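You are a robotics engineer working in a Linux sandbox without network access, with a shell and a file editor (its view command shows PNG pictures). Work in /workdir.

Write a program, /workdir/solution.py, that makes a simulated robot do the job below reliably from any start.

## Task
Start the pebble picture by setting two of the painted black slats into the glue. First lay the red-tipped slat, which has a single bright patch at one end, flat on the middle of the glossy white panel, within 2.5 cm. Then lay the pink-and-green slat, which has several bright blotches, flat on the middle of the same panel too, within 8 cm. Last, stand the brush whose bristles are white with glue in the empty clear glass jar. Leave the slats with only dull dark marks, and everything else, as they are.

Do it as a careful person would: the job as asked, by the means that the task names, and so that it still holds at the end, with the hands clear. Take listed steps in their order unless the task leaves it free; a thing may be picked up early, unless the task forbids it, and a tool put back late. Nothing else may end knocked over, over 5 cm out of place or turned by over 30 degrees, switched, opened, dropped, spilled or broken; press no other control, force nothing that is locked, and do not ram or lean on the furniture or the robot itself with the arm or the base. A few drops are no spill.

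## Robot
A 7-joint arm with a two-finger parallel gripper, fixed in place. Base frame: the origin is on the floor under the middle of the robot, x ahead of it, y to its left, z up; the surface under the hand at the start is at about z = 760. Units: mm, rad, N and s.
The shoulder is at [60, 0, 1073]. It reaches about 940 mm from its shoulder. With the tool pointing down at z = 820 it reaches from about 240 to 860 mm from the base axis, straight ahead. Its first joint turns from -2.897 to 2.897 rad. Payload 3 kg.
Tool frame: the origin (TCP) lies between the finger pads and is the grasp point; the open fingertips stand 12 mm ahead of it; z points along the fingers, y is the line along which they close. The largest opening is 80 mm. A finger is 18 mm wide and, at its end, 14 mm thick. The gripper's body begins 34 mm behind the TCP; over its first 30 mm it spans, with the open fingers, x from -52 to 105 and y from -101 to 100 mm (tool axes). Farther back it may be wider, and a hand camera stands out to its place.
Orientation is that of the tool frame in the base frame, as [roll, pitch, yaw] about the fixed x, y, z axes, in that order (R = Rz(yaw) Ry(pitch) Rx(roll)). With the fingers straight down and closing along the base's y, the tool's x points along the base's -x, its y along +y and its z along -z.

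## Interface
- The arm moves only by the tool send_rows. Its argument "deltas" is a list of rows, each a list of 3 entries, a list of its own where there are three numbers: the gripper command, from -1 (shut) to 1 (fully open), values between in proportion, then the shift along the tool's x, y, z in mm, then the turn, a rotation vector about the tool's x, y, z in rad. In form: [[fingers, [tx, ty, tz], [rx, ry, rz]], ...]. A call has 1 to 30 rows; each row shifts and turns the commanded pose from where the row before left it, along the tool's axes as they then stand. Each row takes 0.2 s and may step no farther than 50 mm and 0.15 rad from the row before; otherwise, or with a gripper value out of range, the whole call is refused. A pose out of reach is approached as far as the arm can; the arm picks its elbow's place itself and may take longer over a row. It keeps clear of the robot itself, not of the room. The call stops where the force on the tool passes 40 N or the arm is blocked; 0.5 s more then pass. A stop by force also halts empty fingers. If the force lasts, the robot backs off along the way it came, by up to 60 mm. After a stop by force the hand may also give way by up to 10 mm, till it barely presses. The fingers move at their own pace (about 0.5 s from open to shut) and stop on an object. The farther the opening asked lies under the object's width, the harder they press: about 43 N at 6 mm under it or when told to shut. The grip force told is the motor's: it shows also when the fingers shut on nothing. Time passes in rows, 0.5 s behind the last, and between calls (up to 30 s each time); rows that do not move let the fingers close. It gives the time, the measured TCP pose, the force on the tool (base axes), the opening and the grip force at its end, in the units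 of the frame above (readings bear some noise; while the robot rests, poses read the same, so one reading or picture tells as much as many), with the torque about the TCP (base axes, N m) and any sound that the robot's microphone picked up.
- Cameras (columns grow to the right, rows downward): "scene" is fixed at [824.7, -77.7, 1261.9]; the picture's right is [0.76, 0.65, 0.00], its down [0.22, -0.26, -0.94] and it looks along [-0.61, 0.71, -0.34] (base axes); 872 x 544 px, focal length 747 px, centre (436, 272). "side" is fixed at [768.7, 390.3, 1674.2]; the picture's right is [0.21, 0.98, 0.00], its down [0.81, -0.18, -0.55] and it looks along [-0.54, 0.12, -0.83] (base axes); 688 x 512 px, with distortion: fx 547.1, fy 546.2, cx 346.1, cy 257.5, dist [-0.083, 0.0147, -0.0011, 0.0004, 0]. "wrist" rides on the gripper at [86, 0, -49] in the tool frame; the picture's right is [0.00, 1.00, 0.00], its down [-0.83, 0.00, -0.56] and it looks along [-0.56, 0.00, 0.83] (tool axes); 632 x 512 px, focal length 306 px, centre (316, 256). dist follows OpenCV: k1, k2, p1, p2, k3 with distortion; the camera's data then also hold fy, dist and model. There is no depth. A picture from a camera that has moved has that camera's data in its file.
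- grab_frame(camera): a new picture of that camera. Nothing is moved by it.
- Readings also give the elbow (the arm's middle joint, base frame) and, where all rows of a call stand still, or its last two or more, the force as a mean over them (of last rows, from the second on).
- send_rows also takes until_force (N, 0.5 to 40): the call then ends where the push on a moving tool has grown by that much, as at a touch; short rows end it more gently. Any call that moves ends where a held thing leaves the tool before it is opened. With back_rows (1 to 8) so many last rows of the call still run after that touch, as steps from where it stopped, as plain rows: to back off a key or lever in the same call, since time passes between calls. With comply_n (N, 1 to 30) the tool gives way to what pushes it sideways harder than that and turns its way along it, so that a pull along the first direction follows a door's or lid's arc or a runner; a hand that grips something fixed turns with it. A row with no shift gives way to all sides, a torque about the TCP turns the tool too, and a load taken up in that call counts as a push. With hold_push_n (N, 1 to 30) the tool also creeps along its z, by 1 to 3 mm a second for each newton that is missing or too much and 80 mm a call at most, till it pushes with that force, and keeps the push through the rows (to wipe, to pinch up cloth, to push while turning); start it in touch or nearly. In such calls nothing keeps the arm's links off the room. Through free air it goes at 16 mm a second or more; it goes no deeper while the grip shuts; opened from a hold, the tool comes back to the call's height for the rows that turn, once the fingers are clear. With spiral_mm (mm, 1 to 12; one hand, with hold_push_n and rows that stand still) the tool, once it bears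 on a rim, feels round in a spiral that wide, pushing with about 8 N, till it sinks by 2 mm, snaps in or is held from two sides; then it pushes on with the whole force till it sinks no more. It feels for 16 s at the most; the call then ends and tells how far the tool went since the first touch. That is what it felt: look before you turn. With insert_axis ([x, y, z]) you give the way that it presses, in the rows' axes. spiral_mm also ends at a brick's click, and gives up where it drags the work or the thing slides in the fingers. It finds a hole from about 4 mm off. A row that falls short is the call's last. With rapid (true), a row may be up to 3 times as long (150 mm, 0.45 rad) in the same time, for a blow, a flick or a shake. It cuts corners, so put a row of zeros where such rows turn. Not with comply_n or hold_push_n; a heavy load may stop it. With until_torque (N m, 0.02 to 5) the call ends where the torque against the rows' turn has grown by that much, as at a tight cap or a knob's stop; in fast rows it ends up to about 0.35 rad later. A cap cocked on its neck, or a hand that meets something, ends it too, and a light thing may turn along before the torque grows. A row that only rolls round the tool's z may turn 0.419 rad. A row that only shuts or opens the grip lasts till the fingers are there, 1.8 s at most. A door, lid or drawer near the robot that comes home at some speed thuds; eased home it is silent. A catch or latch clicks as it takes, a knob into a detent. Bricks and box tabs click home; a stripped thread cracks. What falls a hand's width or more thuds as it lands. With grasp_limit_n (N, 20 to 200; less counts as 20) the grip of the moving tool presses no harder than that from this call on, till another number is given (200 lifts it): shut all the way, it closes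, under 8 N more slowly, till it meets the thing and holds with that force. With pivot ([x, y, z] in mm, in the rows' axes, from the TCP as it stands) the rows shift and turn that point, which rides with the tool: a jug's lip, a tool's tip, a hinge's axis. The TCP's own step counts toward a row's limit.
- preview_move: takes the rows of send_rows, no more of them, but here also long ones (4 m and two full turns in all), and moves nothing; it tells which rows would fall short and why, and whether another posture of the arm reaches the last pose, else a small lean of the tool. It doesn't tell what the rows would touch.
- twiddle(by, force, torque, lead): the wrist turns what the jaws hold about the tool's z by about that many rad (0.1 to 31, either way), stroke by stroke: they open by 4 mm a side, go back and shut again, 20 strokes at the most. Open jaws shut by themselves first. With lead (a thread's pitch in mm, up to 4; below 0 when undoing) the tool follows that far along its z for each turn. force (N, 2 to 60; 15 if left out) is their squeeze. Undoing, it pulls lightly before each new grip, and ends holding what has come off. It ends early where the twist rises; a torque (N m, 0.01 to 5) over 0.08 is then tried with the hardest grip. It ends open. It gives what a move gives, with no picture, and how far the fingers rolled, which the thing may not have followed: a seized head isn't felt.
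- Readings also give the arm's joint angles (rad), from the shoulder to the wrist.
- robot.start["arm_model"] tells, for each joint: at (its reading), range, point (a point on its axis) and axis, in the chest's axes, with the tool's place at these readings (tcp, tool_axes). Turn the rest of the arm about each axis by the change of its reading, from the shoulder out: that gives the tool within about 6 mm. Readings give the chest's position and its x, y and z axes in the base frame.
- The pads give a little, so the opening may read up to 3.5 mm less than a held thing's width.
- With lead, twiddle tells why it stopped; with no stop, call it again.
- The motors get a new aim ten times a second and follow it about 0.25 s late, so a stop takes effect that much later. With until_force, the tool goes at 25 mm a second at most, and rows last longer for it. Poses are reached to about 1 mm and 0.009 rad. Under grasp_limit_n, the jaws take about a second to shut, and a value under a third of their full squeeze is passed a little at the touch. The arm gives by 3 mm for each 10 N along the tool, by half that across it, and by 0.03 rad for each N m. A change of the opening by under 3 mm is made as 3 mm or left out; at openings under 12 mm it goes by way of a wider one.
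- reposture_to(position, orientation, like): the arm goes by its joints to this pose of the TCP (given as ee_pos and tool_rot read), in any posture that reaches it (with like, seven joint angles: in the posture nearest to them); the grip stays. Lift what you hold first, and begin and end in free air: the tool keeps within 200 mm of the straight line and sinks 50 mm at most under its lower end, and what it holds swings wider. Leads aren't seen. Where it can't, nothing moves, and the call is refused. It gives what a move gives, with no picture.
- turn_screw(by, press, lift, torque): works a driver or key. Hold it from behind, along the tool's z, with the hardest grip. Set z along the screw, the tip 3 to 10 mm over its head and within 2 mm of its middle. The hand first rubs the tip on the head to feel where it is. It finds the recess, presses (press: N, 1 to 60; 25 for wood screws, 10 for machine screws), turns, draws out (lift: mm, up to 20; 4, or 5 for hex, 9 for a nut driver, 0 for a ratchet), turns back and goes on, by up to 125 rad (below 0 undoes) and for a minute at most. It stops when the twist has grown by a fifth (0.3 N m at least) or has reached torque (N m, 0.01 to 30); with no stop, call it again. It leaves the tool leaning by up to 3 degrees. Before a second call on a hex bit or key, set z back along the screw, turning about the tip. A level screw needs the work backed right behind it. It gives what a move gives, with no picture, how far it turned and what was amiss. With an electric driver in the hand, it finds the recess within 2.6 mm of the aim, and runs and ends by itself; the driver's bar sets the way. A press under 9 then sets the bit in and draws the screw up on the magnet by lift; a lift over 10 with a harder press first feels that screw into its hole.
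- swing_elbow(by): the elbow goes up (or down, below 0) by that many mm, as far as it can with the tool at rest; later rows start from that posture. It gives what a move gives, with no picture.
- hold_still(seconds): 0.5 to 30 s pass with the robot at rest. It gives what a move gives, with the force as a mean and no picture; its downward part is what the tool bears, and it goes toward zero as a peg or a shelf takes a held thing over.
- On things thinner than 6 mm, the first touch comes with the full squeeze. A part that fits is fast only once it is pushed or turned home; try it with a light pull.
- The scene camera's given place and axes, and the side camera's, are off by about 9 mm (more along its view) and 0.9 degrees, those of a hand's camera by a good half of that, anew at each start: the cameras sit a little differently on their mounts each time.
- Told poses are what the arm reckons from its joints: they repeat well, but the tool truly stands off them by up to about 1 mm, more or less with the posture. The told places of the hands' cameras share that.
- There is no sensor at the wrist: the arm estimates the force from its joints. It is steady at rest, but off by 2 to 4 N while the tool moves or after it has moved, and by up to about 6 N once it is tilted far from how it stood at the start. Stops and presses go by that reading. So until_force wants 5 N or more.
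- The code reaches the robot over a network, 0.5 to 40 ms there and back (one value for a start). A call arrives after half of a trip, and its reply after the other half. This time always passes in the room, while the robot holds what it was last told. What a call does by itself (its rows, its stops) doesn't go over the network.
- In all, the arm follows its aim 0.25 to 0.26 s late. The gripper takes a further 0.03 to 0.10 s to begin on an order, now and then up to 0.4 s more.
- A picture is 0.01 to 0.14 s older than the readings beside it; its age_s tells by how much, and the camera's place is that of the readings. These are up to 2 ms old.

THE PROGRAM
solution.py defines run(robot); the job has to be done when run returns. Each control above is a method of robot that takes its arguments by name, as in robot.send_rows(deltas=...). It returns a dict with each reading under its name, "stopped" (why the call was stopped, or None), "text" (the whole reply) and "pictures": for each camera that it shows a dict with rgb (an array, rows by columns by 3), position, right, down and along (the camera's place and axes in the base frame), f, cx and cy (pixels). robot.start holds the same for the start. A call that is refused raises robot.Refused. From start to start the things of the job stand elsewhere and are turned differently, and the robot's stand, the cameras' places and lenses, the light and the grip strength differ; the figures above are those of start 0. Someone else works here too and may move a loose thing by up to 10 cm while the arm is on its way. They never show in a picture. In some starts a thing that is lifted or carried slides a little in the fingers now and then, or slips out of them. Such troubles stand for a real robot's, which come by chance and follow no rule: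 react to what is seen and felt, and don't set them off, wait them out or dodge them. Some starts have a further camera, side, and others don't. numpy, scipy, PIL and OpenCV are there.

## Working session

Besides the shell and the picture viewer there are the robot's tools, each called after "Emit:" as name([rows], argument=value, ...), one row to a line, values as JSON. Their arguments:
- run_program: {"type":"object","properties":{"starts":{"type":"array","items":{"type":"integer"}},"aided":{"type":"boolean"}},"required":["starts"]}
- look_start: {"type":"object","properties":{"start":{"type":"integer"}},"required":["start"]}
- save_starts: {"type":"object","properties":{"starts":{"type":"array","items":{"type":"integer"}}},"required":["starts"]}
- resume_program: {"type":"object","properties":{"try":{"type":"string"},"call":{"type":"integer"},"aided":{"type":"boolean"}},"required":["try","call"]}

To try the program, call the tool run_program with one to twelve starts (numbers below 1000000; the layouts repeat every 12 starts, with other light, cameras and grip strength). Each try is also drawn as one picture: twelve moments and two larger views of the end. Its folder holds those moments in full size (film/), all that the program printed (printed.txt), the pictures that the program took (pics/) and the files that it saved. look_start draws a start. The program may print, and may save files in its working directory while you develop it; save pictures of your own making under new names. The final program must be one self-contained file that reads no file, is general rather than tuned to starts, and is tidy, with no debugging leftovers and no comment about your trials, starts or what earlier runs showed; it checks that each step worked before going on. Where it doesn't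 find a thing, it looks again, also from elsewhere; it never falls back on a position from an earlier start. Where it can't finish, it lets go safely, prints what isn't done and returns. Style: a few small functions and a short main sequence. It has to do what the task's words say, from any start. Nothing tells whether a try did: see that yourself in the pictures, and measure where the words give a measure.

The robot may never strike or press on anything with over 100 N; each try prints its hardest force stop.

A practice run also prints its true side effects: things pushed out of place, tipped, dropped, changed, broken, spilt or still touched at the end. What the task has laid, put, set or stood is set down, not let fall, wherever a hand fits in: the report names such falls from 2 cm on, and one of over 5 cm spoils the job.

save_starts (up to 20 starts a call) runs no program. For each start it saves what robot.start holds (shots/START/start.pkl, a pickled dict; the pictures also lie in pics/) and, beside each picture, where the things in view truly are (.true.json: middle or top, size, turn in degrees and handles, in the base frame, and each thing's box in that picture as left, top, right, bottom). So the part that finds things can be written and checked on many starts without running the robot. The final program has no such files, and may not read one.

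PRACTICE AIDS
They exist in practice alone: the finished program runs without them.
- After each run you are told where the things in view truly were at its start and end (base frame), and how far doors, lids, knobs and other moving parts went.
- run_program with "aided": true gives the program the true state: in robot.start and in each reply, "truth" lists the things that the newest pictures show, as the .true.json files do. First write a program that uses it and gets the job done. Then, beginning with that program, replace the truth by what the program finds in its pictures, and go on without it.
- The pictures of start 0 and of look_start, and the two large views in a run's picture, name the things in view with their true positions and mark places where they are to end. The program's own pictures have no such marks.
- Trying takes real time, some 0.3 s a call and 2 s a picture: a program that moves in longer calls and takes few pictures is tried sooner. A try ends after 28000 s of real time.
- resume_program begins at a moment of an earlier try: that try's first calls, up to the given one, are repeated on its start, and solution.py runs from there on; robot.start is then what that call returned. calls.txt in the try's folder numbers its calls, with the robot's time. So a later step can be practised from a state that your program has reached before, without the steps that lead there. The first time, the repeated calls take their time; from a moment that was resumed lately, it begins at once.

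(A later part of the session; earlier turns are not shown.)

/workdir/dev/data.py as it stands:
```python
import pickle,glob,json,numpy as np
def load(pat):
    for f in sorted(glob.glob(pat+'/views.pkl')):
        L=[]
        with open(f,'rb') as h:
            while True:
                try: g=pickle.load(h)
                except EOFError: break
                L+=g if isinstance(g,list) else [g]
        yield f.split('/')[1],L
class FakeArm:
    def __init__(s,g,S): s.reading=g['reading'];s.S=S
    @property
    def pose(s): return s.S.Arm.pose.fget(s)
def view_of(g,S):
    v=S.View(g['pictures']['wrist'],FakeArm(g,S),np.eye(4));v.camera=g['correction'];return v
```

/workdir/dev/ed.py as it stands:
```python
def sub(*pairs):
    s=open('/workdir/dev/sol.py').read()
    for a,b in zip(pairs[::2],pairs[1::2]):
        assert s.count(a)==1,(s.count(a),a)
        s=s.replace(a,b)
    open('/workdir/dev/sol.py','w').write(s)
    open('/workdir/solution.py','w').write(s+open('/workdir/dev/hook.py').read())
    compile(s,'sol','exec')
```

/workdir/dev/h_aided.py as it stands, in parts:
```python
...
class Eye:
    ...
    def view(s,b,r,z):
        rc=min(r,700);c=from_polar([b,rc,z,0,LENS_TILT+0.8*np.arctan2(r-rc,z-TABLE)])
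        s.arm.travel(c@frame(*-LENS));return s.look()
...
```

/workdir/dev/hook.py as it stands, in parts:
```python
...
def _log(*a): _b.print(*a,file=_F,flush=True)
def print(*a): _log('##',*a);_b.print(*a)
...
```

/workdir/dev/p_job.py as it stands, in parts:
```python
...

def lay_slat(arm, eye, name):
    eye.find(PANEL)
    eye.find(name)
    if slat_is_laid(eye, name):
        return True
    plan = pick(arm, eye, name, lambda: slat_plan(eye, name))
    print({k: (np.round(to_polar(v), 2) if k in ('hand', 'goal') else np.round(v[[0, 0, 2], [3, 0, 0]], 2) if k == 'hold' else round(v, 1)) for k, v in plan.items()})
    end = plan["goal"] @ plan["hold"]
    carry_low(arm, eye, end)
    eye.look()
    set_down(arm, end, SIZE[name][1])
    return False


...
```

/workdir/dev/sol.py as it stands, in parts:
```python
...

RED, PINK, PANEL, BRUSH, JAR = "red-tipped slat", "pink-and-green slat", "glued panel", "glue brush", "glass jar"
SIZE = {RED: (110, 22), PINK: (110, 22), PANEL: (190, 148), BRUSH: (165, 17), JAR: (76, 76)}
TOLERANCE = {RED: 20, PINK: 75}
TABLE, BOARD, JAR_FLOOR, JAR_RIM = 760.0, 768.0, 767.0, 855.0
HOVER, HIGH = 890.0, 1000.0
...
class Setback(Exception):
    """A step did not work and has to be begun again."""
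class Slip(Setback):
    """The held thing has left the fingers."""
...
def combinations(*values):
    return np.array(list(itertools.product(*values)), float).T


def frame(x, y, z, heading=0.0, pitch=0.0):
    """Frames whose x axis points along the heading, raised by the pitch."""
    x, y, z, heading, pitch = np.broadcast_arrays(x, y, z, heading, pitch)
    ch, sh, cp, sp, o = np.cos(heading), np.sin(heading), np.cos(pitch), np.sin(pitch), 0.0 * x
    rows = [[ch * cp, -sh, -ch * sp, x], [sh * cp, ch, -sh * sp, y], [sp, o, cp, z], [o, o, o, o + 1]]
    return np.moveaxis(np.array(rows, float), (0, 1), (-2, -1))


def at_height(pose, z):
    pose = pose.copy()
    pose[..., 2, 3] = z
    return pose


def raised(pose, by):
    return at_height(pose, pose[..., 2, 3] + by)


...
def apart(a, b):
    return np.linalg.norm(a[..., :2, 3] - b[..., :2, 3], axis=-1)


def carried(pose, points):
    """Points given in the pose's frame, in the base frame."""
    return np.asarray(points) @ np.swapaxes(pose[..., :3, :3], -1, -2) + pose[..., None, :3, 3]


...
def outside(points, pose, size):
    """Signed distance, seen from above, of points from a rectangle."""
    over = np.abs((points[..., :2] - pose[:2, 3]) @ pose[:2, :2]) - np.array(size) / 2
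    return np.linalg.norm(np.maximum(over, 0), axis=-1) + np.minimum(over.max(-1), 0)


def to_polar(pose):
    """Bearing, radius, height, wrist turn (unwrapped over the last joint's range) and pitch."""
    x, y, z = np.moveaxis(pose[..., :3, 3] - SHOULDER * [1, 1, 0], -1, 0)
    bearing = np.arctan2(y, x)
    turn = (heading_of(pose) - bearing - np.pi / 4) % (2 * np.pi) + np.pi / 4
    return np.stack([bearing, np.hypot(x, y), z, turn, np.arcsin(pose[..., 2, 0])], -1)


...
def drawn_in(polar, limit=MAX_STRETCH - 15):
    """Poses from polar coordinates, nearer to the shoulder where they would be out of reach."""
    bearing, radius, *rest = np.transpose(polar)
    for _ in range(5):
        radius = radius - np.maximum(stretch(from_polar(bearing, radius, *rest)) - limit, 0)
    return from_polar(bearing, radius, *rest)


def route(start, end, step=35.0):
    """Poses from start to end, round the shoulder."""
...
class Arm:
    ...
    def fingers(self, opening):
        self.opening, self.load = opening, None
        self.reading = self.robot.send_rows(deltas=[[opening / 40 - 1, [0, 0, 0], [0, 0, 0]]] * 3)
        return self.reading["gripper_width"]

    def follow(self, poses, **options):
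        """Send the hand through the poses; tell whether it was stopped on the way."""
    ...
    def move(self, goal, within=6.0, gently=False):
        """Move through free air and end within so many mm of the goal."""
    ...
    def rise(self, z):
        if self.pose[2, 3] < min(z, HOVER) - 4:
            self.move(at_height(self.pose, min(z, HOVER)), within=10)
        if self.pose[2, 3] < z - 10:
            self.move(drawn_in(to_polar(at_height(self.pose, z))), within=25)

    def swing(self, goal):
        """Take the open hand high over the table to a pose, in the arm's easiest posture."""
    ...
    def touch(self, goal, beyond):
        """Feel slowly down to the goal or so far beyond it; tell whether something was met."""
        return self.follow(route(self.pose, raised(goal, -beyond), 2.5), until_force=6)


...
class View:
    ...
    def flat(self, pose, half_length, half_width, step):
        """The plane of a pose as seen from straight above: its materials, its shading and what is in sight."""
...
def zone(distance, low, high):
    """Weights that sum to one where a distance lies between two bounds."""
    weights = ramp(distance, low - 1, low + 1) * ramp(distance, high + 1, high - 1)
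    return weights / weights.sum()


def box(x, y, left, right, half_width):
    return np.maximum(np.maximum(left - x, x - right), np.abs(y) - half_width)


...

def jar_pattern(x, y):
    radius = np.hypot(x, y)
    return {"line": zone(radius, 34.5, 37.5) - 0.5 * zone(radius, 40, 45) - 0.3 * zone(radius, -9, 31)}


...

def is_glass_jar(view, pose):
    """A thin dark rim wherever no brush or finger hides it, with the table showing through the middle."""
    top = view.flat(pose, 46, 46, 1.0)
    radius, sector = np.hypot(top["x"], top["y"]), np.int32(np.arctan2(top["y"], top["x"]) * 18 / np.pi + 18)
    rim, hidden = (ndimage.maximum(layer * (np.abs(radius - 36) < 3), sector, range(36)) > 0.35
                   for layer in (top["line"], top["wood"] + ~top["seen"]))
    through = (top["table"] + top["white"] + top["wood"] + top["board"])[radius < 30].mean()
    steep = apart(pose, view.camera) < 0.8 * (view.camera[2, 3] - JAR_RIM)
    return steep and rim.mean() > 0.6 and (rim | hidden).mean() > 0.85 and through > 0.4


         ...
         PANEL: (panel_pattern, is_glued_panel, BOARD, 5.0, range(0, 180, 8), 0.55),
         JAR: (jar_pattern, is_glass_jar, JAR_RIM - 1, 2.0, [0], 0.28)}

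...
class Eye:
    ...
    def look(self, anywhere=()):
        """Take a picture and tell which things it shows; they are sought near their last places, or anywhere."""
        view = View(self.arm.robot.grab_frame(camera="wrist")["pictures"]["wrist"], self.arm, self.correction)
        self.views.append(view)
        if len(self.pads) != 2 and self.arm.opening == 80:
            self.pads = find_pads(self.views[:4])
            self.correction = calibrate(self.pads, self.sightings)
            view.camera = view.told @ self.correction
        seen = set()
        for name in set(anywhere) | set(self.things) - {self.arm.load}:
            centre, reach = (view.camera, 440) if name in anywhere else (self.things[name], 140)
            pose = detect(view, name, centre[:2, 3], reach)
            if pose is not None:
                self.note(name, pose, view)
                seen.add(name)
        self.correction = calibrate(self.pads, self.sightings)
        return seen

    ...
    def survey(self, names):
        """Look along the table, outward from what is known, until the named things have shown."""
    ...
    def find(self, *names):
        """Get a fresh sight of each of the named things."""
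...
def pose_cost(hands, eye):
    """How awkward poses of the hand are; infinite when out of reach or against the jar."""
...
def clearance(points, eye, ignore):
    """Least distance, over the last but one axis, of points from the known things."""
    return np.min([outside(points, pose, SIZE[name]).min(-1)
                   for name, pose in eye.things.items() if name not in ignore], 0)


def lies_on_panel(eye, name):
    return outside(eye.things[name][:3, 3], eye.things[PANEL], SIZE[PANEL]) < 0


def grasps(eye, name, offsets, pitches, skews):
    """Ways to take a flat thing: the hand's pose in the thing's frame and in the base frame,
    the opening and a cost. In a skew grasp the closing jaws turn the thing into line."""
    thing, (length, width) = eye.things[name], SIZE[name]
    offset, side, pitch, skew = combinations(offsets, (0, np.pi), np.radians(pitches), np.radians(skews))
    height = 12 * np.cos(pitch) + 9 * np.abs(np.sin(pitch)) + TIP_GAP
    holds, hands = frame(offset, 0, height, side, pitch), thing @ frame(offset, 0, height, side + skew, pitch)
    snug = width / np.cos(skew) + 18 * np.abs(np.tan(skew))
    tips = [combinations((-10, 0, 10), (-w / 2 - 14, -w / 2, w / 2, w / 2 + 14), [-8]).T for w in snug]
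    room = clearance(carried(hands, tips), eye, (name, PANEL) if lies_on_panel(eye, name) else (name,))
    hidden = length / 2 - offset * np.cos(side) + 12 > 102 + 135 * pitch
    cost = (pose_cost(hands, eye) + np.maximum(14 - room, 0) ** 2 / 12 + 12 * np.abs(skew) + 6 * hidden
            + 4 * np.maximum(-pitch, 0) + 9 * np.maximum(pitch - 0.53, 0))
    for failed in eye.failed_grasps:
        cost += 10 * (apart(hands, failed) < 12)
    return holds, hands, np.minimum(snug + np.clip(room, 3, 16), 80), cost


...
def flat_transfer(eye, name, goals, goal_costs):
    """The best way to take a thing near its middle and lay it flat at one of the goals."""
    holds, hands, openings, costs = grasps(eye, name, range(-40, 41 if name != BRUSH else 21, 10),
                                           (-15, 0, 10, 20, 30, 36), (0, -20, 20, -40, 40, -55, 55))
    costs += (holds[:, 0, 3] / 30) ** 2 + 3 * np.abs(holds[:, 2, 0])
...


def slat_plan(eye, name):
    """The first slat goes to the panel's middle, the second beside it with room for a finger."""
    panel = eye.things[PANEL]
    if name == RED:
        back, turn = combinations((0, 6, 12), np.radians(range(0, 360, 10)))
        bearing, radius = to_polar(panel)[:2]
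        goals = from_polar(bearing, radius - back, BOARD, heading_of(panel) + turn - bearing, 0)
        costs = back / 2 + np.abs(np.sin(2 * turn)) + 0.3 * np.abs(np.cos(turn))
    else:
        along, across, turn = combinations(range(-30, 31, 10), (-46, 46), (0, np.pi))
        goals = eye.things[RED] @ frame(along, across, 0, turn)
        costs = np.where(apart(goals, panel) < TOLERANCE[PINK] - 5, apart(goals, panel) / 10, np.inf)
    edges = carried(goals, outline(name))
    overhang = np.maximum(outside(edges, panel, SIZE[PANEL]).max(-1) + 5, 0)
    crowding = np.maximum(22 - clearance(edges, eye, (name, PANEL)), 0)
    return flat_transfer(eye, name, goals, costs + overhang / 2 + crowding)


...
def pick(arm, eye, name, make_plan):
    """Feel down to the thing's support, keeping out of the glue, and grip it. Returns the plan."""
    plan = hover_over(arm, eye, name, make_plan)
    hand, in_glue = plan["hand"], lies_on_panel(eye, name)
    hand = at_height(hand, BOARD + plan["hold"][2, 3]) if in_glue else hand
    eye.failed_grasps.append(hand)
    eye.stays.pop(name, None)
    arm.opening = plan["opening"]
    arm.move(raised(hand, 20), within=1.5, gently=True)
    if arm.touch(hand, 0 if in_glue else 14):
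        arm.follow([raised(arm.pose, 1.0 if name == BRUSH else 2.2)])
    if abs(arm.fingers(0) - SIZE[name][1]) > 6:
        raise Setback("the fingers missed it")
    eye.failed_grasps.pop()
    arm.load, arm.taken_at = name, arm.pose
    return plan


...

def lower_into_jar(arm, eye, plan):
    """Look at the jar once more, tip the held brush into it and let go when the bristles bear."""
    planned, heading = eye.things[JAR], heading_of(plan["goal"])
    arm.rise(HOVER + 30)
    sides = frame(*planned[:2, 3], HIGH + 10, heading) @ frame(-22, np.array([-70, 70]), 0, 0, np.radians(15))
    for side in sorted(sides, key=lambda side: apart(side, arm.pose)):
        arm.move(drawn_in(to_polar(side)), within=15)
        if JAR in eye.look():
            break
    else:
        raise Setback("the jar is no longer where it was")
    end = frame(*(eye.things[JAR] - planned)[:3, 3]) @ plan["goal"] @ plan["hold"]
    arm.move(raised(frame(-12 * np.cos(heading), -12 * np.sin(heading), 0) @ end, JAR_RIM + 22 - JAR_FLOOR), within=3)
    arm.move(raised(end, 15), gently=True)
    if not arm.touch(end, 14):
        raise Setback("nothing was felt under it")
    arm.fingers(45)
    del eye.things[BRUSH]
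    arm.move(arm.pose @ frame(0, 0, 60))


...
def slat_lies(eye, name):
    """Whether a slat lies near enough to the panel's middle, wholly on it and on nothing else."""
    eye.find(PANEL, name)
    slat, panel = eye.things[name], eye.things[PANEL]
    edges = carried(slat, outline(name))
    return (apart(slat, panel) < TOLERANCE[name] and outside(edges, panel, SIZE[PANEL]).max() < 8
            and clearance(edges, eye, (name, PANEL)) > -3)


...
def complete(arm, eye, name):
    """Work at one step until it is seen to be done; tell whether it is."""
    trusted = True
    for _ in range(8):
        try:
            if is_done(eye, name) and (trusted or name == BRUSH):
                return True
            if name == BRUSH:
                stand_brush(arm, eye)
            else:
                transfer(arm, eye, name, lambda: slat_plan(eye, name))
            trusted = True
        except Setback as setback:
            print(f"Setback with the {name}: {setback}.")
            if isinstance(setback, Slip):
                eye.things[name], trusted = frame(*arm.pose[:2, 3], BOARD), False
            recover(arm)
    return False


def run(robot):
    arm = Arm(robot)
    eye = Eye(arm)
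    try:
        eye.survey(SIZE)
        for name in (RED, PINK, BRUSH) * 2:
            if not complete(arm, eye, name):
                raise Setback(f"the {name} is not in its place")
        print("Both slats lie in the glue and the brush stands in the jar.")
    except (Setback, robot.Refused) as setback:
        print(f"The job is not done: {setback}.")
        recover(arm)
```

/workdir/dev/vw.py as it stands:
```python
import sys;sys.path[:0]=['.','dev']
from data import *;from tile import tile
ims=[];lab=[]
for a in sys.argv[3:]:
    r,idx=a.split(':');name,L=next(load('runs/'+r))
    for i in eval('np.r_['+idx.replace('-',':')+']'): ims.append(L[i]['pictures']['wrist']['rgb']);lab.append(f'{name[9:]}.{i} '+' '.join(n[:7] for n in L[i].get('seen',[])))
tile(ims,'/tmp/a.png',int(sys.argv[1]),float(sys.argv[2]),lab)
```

```bash
cd /workdir/dev; python - <<'E'
from ed import sub
sub('''RED, PINK, PANEL, BRUSH, JAR = "red-tipped slat", "pink-and-green slat", "glued panel", "glue brush", "glass jar"
SIZE = {RED: (110, 22), PINK: (110, 22), PANEL: (190, 148), BRUSH: (165, 17), JAR: (76, 76)}''',
'''RED, PINK, BRUSH = "red-tipped slat", "pink-and-green slat", "glue brush"
PANEL, JAR, BOARD = "glued panel", "glass jar", "brown board"
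SIZE = {RED: (110, 22), PINK: (110, 22), BRUSH: (165, 17), PANEL: (190, 148), JAR: (76, 76), BOARD: (200, 170)}''')
import re
s=open('sol.py').read()
head,rest=s.split('TOLERANCE = ',1)
rest=re.sub(r'\bBOARD\b','PANEL_TOP',rest)
open('sol.py','w').write(head+'TOLERANCE = '+rest)
sub('''def jar_pattern(x, y):''','''def board_pattern(x, y):
    edge = box(x, y, -100, 100, 85)
    return {"board": zone(edge, -15, 0) - zone(edge, 0, 15)}


def jar_pattern(x, y):''',
'''def is_glass_jar(view, pose):''','''def is_board(view, pose):
    return view.flat(pose, 106, 91, 4.0)["seen"].mean() > 0.85


def is_glass_jar(view, pose):''',
'''         JAR: (jar_pattern''','''         BOARD: (board_pattern, is_board, PANEL_TOP - 2, 5.0, range(0, 180, 8), 0.65),
         JAR: (jar_pattern''',
'''        for name in set(anywhere) | set(self.things) - {self.arm.load}:
            centre, reach = (view.camera, 440) if name in anywhere else (self.things[name], 140)
''','''        for name in {BOARD, *anywhere, *self.things} - {self.arm.load}:
            known = name in self.things and name not in anywhere
            centre, reach = (self.things[name], 140) if known else (view.camera, 440)
''',
'eye.survey(SIZE)','eye.survey((RED, PINK, BRUSH, PANEL, JAR))',
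'''def lies_on_panel(eye, name):
    return outside(eye.things[name][:3, 3], eye.things[PANEL], SIZE[PANEL]) < 0
''','''def supports(eye, name):
    """The panel or the board, if the thing's middle lies on it."""
    return [other for other in (PANEL, BOARD)
            if other in eye.things and outside(eye.things[name][:3, 3], eye.things[other], SIZE[other]) < -4]
''',
'(name, PANEL) if lies_on_panel(eye, name) else (name,))','(name, *supports(eye, name)))',
'plan["hand"], lies_on_panel(eye, name)','plan["hand"], PANEL in supports(eye, name)',
'''    crowding = np.maximum(22 - clearance(edges, eye, (name, PANEL)), 0)
    return flat_transfer(eye, name, goals, costs + overhang / 2 + crowding)
''','''    crowding = np.maximum(22 - clearance(edges, eye, (name, PANEL, BOARD)), 0)
    return flat_transfer(eye, name, goals, costs + overhang / 2 + crowding + apart(goals, eye.things[name]) / 30)


def push_plan(eye, name):
    """Where shut, leaning fingertips begin and end a lengthwise push that brings a slat's end into the open."""
    way, side, length = combinations((-1, 1), (-np.pi / 2, np.pi / 2), range(30, 151, 10))
    slat, tips = at_height(eye.things[name], TABLE), frame(0, 0, 0, side, 0.45) @ frame(9, 0, 12)
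    starts, ends = slat @ frame(-80 * way, 0, 0) @ tips, slat @ frame((length - 69) * way, 0, 0) @ tips
    grip = carried(slat @ frame((length + 40) * way, 0, 0), combinations((-12, 12), (-28, 0, 28), [0]).T)
    costs = (pose_cost(starts, eye) + pose_cost(ends, eye) + length / 30
             + np.maximum(10 - clearance(grip, eye, (name,)), 0) + np.maximum(to_polar(ends)[:, 1] - 760, 0) / 10)
    if np.isinf(costs.min()):
        raise Setback("it cannot be reached")
    return starts[np.argmin(costs)], ends[np.argmin(costs)]
''',
'''and clearance(edges, eye, (name, PANEL)) > -3)''','''and clearance(edges, eye, (name, PANEL, BOARD)) > -3)''',
'''def lower_into_jar(''','''def push_clear(arm, eye, name):
    """Slide a slat out of a gap in which the fingers cannot get beside it."""
    start, end = push_plan(eye, name)
    eye.failed_grasps.clear()
    eye.stays.pop(name, None)
    arm.swing(drawn_in(to_polar(at_height(start, HIGH))))
    arm.fingers(0)
    arm.move(at_height(start, HOVER))
    arm.move(raised(start, 20), within=1.5, gently=True)
    arm.touch(start, 5)
    arm.follow([raised(arm.pose, 2.2)])
    arm.follow(np.linspace(0, 1, 13)[1:, None, None] * (end - start) * [[1], [1], [0], [0]] + arm.pose, until_force=12)
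    arm.rise(HOVER)
    eye.find(name)


def lay_slat(arm, eye, name):
    misses = [outside(hand[:3, 3], eye.things[name], SIZE[name]) < 5 for hand in eye.failed_grasps]
    if sum(misses) >= 2 and not supports(eye, name):
        push_clear(arm, eye, name)
    transfer(arm, eye, name, lambda: slat_plan(eye, name))


def lower_into_jar(''',
'''                transfer(arm, eye, name, lambda: slat_plan(eye, name))
            trusted''','''                lay_slat(arm, eye, name)
            trusted''',
'for _ in range(8):\n        try:\n            if is_done','for _ in range(12):\n        try:\n            if is_done')
E
cat > sab.py <<'E'


_rng=None;_dropped=set();_transfer=transfer
def transfer(arm,eye,name,make_plan):
    global _rng
    if name==BRUSH or name in _dropped: return _transfer(arm,eye,name,make_plan)
    _rng=_rng or np.random.default_rng(int(arm.robot.start['pictures']['wrist']['rgb'].sum())%9999)
    plan=pick(arm,eye,name,make_plan);_dropped.add(name);end=plan['goal']@plan['hold'];z=PANEL_TOP+30+plan['hold'][2,3]
    arm.rise(z);u=_rng.uniform(4,20)
    way=route(arm.pose,at_height(end,z),1.5)
    d=outside((way@np.linalg.inv(plan['hold']))[:,:3,3],eye.things[PANEL],SIZE[PANEL])
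    arm.move(way[np.argmin(np.abs(d-u))],within=2);arm.fingers(45);_log('SABOTAGE',name,u)
    raise Slip('dropped by the test')
def stand_brush(arm,eye): raise arm.robot.Refused('test ends')
E
cat sol.py hook.py sab.py > ../solution.py; grep -n "PANEL_TOP" sol.py | head -3
```

```text
17:TABLE, PANEL_TOP, JAR_FLOOR, JAR_RIM = 760.0, 768.0, 767.0, 855.0
388:LOOKS = {RED: (slat_pattern, lambda view, pose: is_slat(view, pose, True), PANEL_TOP + 4, 3.0, range(0, 180, 9), 0.76),
389:         PINK: (slat_pattern, lambda view, pose: is_slat(view, pose, False), PANEL_TOP + 4, 3.0, range(0, 180, 9), 0.76),
```

Emit:
run_program(starts=[48,50,52,55,56], aided=true)

```text
start 48: the program ran to its end; ended at 155 s after 103 calls; force stops 0; side effects: none; picture: runs/010_start48/film.png
truly, at the start (base frame, mm): red-tipped slat middle [232.0, 727.0, 772.0], turned -2.0 degrees; glued panel top [346.0, 707.0, 768.0], turned 2.0 degrees; pink-and-green slat middle [149.0, 756.0, 772.0], turned 68.0 degrees; glue brush middle [530.0, 668.0, 764.0], turned -141.0 degrees; rinsing jar middle [268.0, 488.0, 807.0], turned -120.0 degrees
truly, at the end (base frame, mm): red-tipped slat middle [351.0, 723.0, 772.0], turned -5.0 degrees; glued panel top [354.0, 726.0, 768.0], turned 7.0 degrees; pink-and-green slat middle [339.0, 658.0, 776.0], turned 70.0 degrees; glue brush middle [530.0, 668.0, 764.0], turned -141.0 degrees; rinsing jar middle [268.0, 488.0, 807.0], turned -120.0 degrees; red-streaked slat middle [120.0, 450.0, 764.0], turned 0.0 degrees; blue-dabbed slat middle [50.0, 450.0, 764.0], turned 0.0 degrees; painted board middle [154.0, 700.0, 764.0], turned 1.0 degrees; paper sheet middle [353.0, 707.0, 760.0], its own corners [[249.0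, 558.0, 760.0], [458.0, 559.0, 761.0], [457.0, 856.0, 761.0], [247.0, 855.0, 760.0]], 100% lying open; red-blotched slat middle [-20.0, 450.0, 764.0], turned 0.0 degrees; glued panel middle [351.0, 726.0, 764.0], turned 7.0 degrees
Setback with the red-tipped slat: dropped by the test.
Setback with the red-tipped slat: it is no longer where it was.
Setback with the red-tipped slat: it is no longer where it was.
Setback with the red-tipped slat: it is no longer where it was.
Setback with the pink-and-green slat: dropped by the test.
The job is not done: test ends.

start 50: the program ran to its end; ended at 190 s after 121 calls; force stops 0; side effects: none; picture: runs/010_start50/film.png
truly, at the start (base frame, mm): red-tipped slat middle [161.0, 754.0, 772.0], turned -2.0 degrees; glued panel top [303.0, 686.0, 768.0], turned -174.0 degrees; pink-and-green slat middle [117.0, 728.0, 772.0], turned 178.0 degrees; glue brush middle [492.0, 630.0, 764.0], turned 56.0 degrees; rinsing jar middle [270.0, 446.0, 807.0], turned 0.0 degrees; glued panel middle [306.0, 686.0, 764.0], turned -174.0 degrees; red-streaked slat middle [70.0, 450.0, 764.0], turned 0.0 degrees; paper sheet middle [300.0, 700.0, 760.0], its own corners [[195.0, 552.0, 760.0], [405.0, 552.0, 761.0], [405.0, 849.0, 761.0], [195.0, 849.0, 760.0]], 100% lying open; small long pebble middle [578.0, 550.0, 766.0], turned -76.0 degrees; blue-dabbed slat middle [0.0, 450.0, 764.0], turned 0.0 degrees; painted board middle [114.0, 705.0, 764.0], turned -1.0 degrees; small veined angular pebble middle [580.0, 565.0, 767.0], turned 112.0 degrees; veined round pebble middle [590.0, 541.0, 767.0], turned 156.0 degrees; chipped pebble middle [590.0, 556.0, 768.0], turned -159.0 degrees; large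 angular pebble middle [591.0, 579.0, 771.0], turned -46.0 degrees; long pebble middle [580.0, 602.0, 767.0], turned 104.0 degrees
truly, at the end (base frame, mm): red-tipped slat middle [304.0, 696.0, 772.0], turned -1.0 degrees; glued panel top [302.0, 695.0, 768.0], turned -179.0 degrees; pink-and-green slat middle [258.0, 706.0, 772.0], turned 178.0 degrees; glue brush middle [492.0, 630.0, 764.0], turned 56.0 degrees; rinsing jar middle [270.0, 446.0, 807.0], turned 0.0 degrees; red-streaked slat middle [70.0, 450.0, 764.0], turned 0.0 degrees; blue-dabbed slat middle [0.0, 450.0, 764.0], turned 0.0 degrees; glued panel middle [305.0, 695.0, 764.0], turned -179.0 degrees; paper sheet middle [301.0, 702.0, 760.0], its own corners [[196.0, 553.0, 760.0], [406.0, 553.0, 761.0], [406.0, 850.0, 761.0], [196.0, 850.0, 764.0]], 100% lying open; painted board middle [84.0, 711.0, 764.0], turned 4.0 degrees; red-blotched slat middle [-70.0, 450.0, 764.0], turned 0.0 degrees
truly, parts that move: blower dial turns from 0 (shut) to 100 (open) degrees: -0 at the start, -0 to -0 on the way, -0 at the end
Setback with the red-tipped slat: dropped by the test.
Setback with the pink-and-green slat: dropped by the test.
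Setback with the pink-and-green slat: the fingers missed it.
Setback with the pink-and-green slat: the fingers missed it.
The job is not done: test ends.

start 52: the program ran to its end; ended at 147 s after 204 calls; force stops 0; side effects: none; picture: runs/010_start52/film.png
truly, at the start (base frame, mm): red-tipped slat middle [114.0, 718.0, 772.0], turned -2.0 degrees; glued panel top [246.0, 707.0, 768.0], turned 2.0 degrees; pink-and-green slat middle [27.0, 727.0, 772.0], turned 5.0 degrees; glue brush middle [436.0, 778.0, 764.0], turned -167.0 degrees; rinsing jar middle [324.0, 477.0, 807.0], turned 7.0 degrees; red-blotched slat middle [-120.0, 450.0, 764.0], turned 0.0 degrees; blue-dabbed slat middle [-50.0, 450.0, 764.0], turned 0.0 degrees; paint brush middle [-249.0, 535.0, 764.0], turned 178.0 degrees; red-streaked slat middle [20.0, 450.0, 764.0], turned 0.0 degrees
truly, at the end (base frame, mm): red-tipped slat middle [114.0, 718.0, 772.0], turned -2.0 degrees; glued panel top [246.0, 707.0, 768.0], turned 2.0 degrees; pink-and-green slat middle [27.0, 727.0, 772.0], turned 5.0 degrees; glue brush middle [436.0, 778.0, 764.0], turned -167.0 degrees; rinsing jar middle [324.0, 477.0, 807.0], turned 7.0 degrees
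The job is not done: cannot find the glass jar and the glue brush and the glued panel and the red-tipped slat.

start 55: the program ran to its end; ended at 1631 s after 1060 calls; force stops 0; side effects: none; picture: runs/010_start55/film.png
truly, at the start (base frame, mm): red-tipped slat middle [138.0, 738.0, 772.0], turned -2.0 degrees; glued panel top [296.0, 707.0, 768.0], turned 2.0 degrees; pink-and-green slat middle [88.0, 732.0, 772.0], turned 0.0 degrees; glue brush middle [464.0, 621.0, 764.0], turned 146.0 degrees; rinsing jar middle [457.0, 417.0, 807.0], turned 32.0 degrees; red-streaked slat middle [70.0, 450.0, 764.0], turned 0.0 degrees; blue-dabbed slat middle [0.0, 450.0, 764.0], turned 0.0 degrees; red-blotched slat middle [-70.0, 450.0, 764.0], turned 0.0 degrees; painted board middle [114.0, 705.0, 764.0], turned -1.0 degrees
truly, at the end (base frame, mm): red-tipped slat middle [208.0, 701.0, 769.0], turned -180.0 degrees; glued panel top [296.0, 707.0, 768.0], turned 2.0 degrees; pink-and-green slat middle [88.0, 732.0, 772.0], turned 0.0 degrees; glue brush middle [464.0, 621.0, 764.0], turned 146.0 degrees; rinsing jar middle [457.0, 417.0, 807.0], turned 32.0 degrees; paint brush middle [-199.0, 535.0, 764.0], turned 178.0 degrees; red-blotched slat middle [-70.0, 450.0, 764.0], turned 0.0 degrees; blue-dabbed slat middle [0.0, 450.0, 764.0], turned 0.0 degrees; unpainted slat middle [-300.0, 630.0, 764.0], turned 1.0 degrees; unpainted slat middle [-348.0, 636.0, 764.0], turned 0.0 degrees; unpainted slat middle [-396.0, 630.0, 764.0], turned 3.0 degrees; bare panel middle [-150.0, 665.0, 764.0], turned 2.0 degrees
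Setback with the red-tipped slat: the fingers missed it.
Setback with the red-tipped slat: dropped by the test.
Setback with the red-tipped slat: cannot find the red-tipped slat.
Setback with the red-tipped slat: cannot find the red-tipped slat.
Setback with the red-tipped slat: cannot find the red-tipped slat.
Setback with the red-tipped slat: cannot find the red-tipped slat.
Setback with the red-tipped slat: cannot find the red-tipped slat.
Setback with the red-tipped slat: cannot find the red-tipped slat.
Setback with the red-tipped slat: cannot find the red-tipped slat.
Setback with the red-tipped slat: cannot find the red-tipped slat.
Setback with the red-tipped slat: cannot find the red-tipped slat.
Setback with the red-tipped slat: cannot find the red-tipped slat.
The job is not done: the red-tipped slat is not in its place.

start 56: the program ran to its end; ended at 276 s after 168 calls; force stops 0; side effects: none; picture: runs/010_start56/film.png
truly, at the start (base frame, mm): red-tipped slat middle [682.0, 379.0, 772.0], turned -92.0 degrees; glued panel top [721.0, 237.0, 768.0], turned 92.0 degrees; pink-and-green slat middle [698.0, 450.0, 772.0], turned 132.0 degrees; glue brush middle [662.0, 109.0, 764.0], turned -5.0 degrees; rinsing jar middle [343.0, 358.0, 807.0], turned 86.0 degrees
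truly, at the end (base frame, mm): red-tipped slat middle [721.0, 238.0, 772.0], turned -89.0 degrees; glued panel top [724.0, 238.0, 768.0], turned 92.0 degrees; pink-and-green slat middle [727.0, 283.0, 772.0], turned 92.0 degrees; glue brush middle [662.0, 109.0, 764.0], turned -5.0 degrees; rinsing jar middle [343.0, 358.0, 807.0], turned 86.0 degrees; red-streaked slat middle [400.0, 480.0, 764.0], turned -90.0 degrees; blue-dabbed slat middle [400.0, 550.0, 764.0], turned -90.0 degrees; red-blotched slat middle [400.0, 620.0, 764.0], turned -90.0 degrees
truly, parts that move: blower dial turns from 0 (shut) to 100 (open) degrees: -0 at the start, -0 to -0 on the way, -0 at the end
Setback with the red-tipped slat: dropped by the test.
Setback with the red-tipped slat: the fingers missed it.
Setback with the red-tipped slat: the fingers missed it.
Setback with the pink-and-green slat: dropped by the test.
Setback with the pink-and-green slat: the fingers missed it.
Setback with the pink-and-green slat: the fingers missed it.
The job is not done: test ends.
```

```bash
cd /workdir; grep look runs/010_start52/trace.txt | head -8; grep -m3 REFUSED runs/010_start52/trace.txt; grep -c REFUSED runs/010*/trace.txt; python dev/vw.py 4 .5 010_start52:0-4 010_start55:-1 2>/dev/null || python dev/vw.py 4 .5 010_start52:0-4 010_start55:10-14
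```

```text
4 look 0  pads 2 [3.4, 4.8, 8.9]
7 look 1  pink-an(1,-5) pads 2 [3.4, 4.8, 8.9]
10 look 2  brownb[70,708] pink-an(0,-5) pads 2 [3.5, 4.7, 8.9]
13 look 3  brownb[68,708] pink-an(0,-5) pads 2 [3.5, 4.7, 8.9]
16 look 4  brownb[68,708] pink-an(0,-5) pads 2 [3.5, 4.7, 8.9]
19 look 5  brownb[68,708] pink-an(0,-5) pads 2 [3.5, 4.7, 8.9]
22 look 6  pads 2 [3.5, 4.7, 8.9]
24 look 7  pads 2 [3.5, 4.7, 8.9]
REFUSED reposture_to it found no way there; nothing moved
REFUSED reposture_to it found no way there; nothing moved
REFUSED reposture_to it found no way there; nothing moved
runs/010_start48/trace.txt:0
runs/010_start50/trace.txt:0
runs/010_start52/trace.txt:58
runs/010_start55/trace.txt:161
runs/010_start56/trace.txt:0
```

View /tmp/a.png

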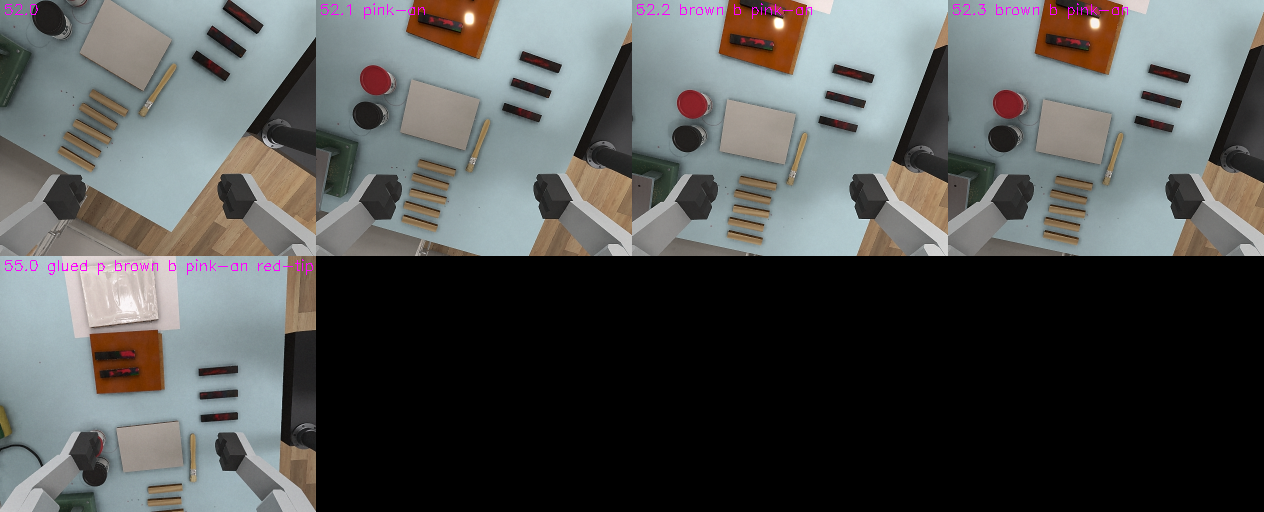

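```bash
cd /workdir; head -34 runs/010_start52/trace.txt | cut -c1-170 | sed -E 's/ w [0-9.]+ F \[[^]]*\]//'; echo; grep -n -m2 -B6 -A8 REFUSED runs/010_start55/trace.txt | cut -c1-150 | sed -E 's/ w [0-9.]+ F \[[^]]*\]//' | head -24; python - <<'E'
import pickle,numpy as np
for s in range(20):
    st=pickle.load(open(f'shots/{s}/start.pkl','rb'));p=st['ee_pos'];print(s,np.round(np.degrees(np.arctan2(p[1],p[0]-60))),np.round(p),np.round(st['joint angles'],1),np.round(st['tool_rot'],1))
E
```

```text
REFUSED reposture_to it found no way there; nothing moved
1 send 30 7.5 [-301.5, 476.9, 1120.9] q [0.2, -0.8, 1.7, 1.6, 0.4, 1.6, -1.4]   
2 send 4 8.9 [-321.2, 492.1, 1118.8] q [0.3, -0.7, 1.7, 1.6, 0.3, 1.3, -1.7]   
REFUSED reposture_to it found no way there; nothing moved
3 send 1 9.6 [-321.5, 491.8, 1118.6] q [0.3, -0.7, 1.7, 1.6, 0.3, 1.3, -1.7]   
4 look 0  pads 2 [3.4, 4.8, 8.9]
REFUSED reposture_to it found no way there; nothing moved
5 send 5 14.0 [-188.7, 569.6, 1118.6] q [0.0, -1.0, 1.5, 1.6, 0.6, 1.4, -1.9]   
REFUSED reposture_to it found no way there; nothing moved
6 send 1 14.7 [-187.9, 571.0, 1118.7] q [0.0, -1.0, 1.5, 1.6, 0.6, 1.4, -1.9]   
7 look 1  pink-an(1,-5) pads 2 [3.4, 4.8, 8.9]
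REFUSED reposture_to it found no way there; nothing moved
8 send 5 18.2 [-148.4, 586.8, 1118.2] q [-0.1, -1.3, 1.3, 1.6, 0.9, 1.6, -2.0]   SHORT
REFUSED reposture_to it found no way there; nothing moved
9 send 4 19.0 [-147.5, 587.7, 1118.1] q [-0.1, -1.3, 1.3, 1.6, 0.9, 1.6, -2.0]   SHORT
10 look 2  brownb[70,708] pink-an(0,-5) pads 2 [3.5, 4.7, 8.9]
REFUSED reposture_to it found no way there; nothing moved
11 send 8 22.2 [-147.5, 587.7, 1118.1] q [-0.1, -1.3, 1.3, 1.6, 0.9, 1.6, -2.0]   SHORT
REFUSED reposture_to it found no way there; nothing moved
12 send 8 23.0 [-147.5, 587.7, 1118.1] q [-0.1, -1.3, 1.3, 1.6, 0.9, 1.6, -2.0]   SHORT
13 look 3  brownb[68,708] pink-an(0,-5) pads 2 [3.5, 4.7, 8.9]
REFUSED reposture_to it found no way there; nothing moved
14 send 13 25.9 [-147.5, 587.7, 1118.1] q [-0.1, -1.3, 1.3, 1.6, 0.9, 1.6, -2.0]   SHORT
REFUSED reposture_to it found no way there; nothing moved
15 send 13 26.6 [-147.5, 587.7, 1118.1] q [-0.1, -1.3, 1.3, 1.6, 0.9, 1.6, -2.0]   SHORT
16 look 4  brownb[68,708] pink-an(0,-5) pads 2 [3.5, 4.7, 8.9]
REFUSED reposture_to it found no way there; nothing moved
17 send 17 28.9 [-147.5, 587.7, 1118.1] q [-0.1, -1.3, 1.3, 1.6, 0.9, 1.6, -2.0]   SHORT
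REFUSED reposture_to it found no way there; nothing moved
18 send 17 29.6 [-147.5, 587.7, 1118.1] q [-0.1, -1.3, 1.3, 1.6, 0.9, 1.6, -2.0]   SHORT
19 look 5  brownb[68,708] pink-an(0,-5) pads 2 [3.5, 4.7, 8.9]
REFUSED reposture_to it found no way there; nothing moved
20 send 11 34.7 [-430.5, 380.8, 1119.1] q [0.5, -1.3, 1.3, 1.6, 0.9, 1.6, -2.1]   
REFUSED reposture_to it found no way there; nothing moved

63-54 repo 0 85.1 [-96.9, 602.4, 1118.6] q [1.9, 0.3, 0.0, 1.6, -0.4, 1.4, -1.2]   
64-55 look 17  brownb[116,709] pink-an(1,-1) pads 2 [1.6, -0.0, -5.2]
65-56 repo 0 88.5 [480.8, 458.4, 1118.5] q [1.1, 0.3, -0.2, 1.6, -0.4, 1.4, -1.3]   
66-57 look 18  glassj(-0,-3) gluebr(1,-2) gluedp(0,-3) pads 2 [1.5, -0.0, -5.3]
67-58 repo 0 91.0 [581.4, 339.7, 1118.8] q [1.0, 0.3, -0.3, 1.6, -0.4, 1.4, -1.3]   
68-59 look 19  glassj(-2,-2) gluebr(2,-2) pads 2 [1.4, 0.0, -5.3]
69:REFUSED reposture_to it found no way there; nothing moved
70-60 send 27 97.4 [-242.0, 545.0, 1115.6] q [1.8, 0.3, 0.5, 1.6, -0.6, 1.4, -1.2]   
71:REFUSED reposture_to it found no way there; nothing moved
72-61 send 1 98.2 [-241.1, 544.9, 1118.4] q [1.8, 0.3, 0.5, 1.6, -0.6, 1.4, -1.2]   
73-62 look 20  pads 2 [1.4, 0.0, -5.3]
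74-63 repo 0 102.0 [649.0, 200.5, 1118.8] q [0.7, 0.3, -0.3, 1.6, -0.4, 1.4, -1.3]   
75-64 look 21  pads 2 [1.4, 0.0, -5.3]
76-REFUSED reposture_to it found no way there; nothing moved
77-65 send 30 109.8 [-192.3, 567.9, 1119.1] q [1.6, 0.3, 0.6, 1.6, -0.6, 1.4, -1.2]   
78-66 send 6 112.2 [-364.5, 452.8, 1118.8] q [1.6, 0.4, 1.1, 1.6, -0.8, 1.6, -1.0]   
79-REFUSED reposture_to it found no way there; nothing moved
0 97.0 [  -3.  520. 1072.] [ 0.4 -0.2  1.3  2.1  0.3  1.1  1.5] [-3.1  0.   3.1]
1 102.0 [ -20.  374. 1158.] [ 1.2 -0.6  0.5  2.4  0.3  1.4  1.5] [3.1 0.  3.1]
2 91.0 [  51.  456. 1146.] [ 1.1 -0.4  0.5  2.2  0.2  1.3  1.4] [3.1 0.  3.1]
3 112.0 [-104.  400. 1073.] [ 1.8 -0.4  0.2  2.4  0.1  1.1  1.9] [-3.1  0.  -3.1]
4 36.0 [ 466.  290. 1110.] [ 0.6 -0.2  0.   2.2  0.   1.2  0.6] [-3.1  0.   3.1]
5 43.0 [ 406.  326. 1163.] [ 0.7 -0.3  0.   2.1  0.   1.3  0.8] [-3.1  0.   3.1]
6 75.0 [ 153.  341. 1105.] [ 1.3 -0.6  0.   2.6  0.   1.2  1.3] [3.1 0.  3.1]
7 101.0 [ -13.  384. 1130.] [ 1.1 -0.6  0.5  2.4  0.3  1.3  1.5] [-3.1 -0.   3.1]
8 -1.0 [ 493.   -7. 1135.] [-0.  -0.4  0.   2.3 -0.   1.2 -0. ] [-3.1  0.  -3.1]
9 -8.0 [ 476.  -60. 1098.] [-0.1 -0.4 -0.   2.4 -0.   1.1 -0.1] [-3.1  0.   3.1]
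10 49.0 [ 332.  312. 1127.] [ 0.8 -0.4  0.   2.4  0.   1.2  0.8] [-3.1  0.  -3.1]
11 55.0 [ 360.  429. 1082.] [ 1.  -0.1  0.   2.1  0.   1.1  1. ] [-3.1 -0.   3.1]
12 96.0 [   6.  504. 1127.] [ 0.6 -0.3  1.   2.1  0.3  1.2  1.5] [-3.1  0.  -3.1]
13 58.0 [ 299.  382. 1121.] [ 1.1 -0.3 -0.1  2.3 -0.   1.2  1. ] [-3.1  0.  -3.1]
14 89.0 [  68.  385. 1101.] [ 1.2 -0.5  0.3  2.5  0.2  1.2  1.4] [3.1 0.  3.1]
15 82.0 [ 126.  470. 1082.] [ 1.3 -0.2  0.1  2.3  0.   1.1  1.4] [-3.1  0.  -3.1]
16 108.0 [ -84.  443. 1160.] [ 1.4 -0.3  0.5  2.2  0.2  1.3  1.8] [ 3.1  0.  -3.1]
17 24.0 [ 445.  170. 1096.] [ 0.4 -0.4  0.   2.4  0.   1.1  0.4] [ 3.1  0.  -3.1]
18 107.0 [ -85.  477. 1156.] [ 1.  -0.3  0.8  2.1  0.2  1.3  1.7] [-3.1 -0.   3.1]
19 53.0 [ 327.  358. 1125.] [ 0.9 -0.3  0.   2.3  0.   1.2  0.9] [-3.1  0.   3.1]
```

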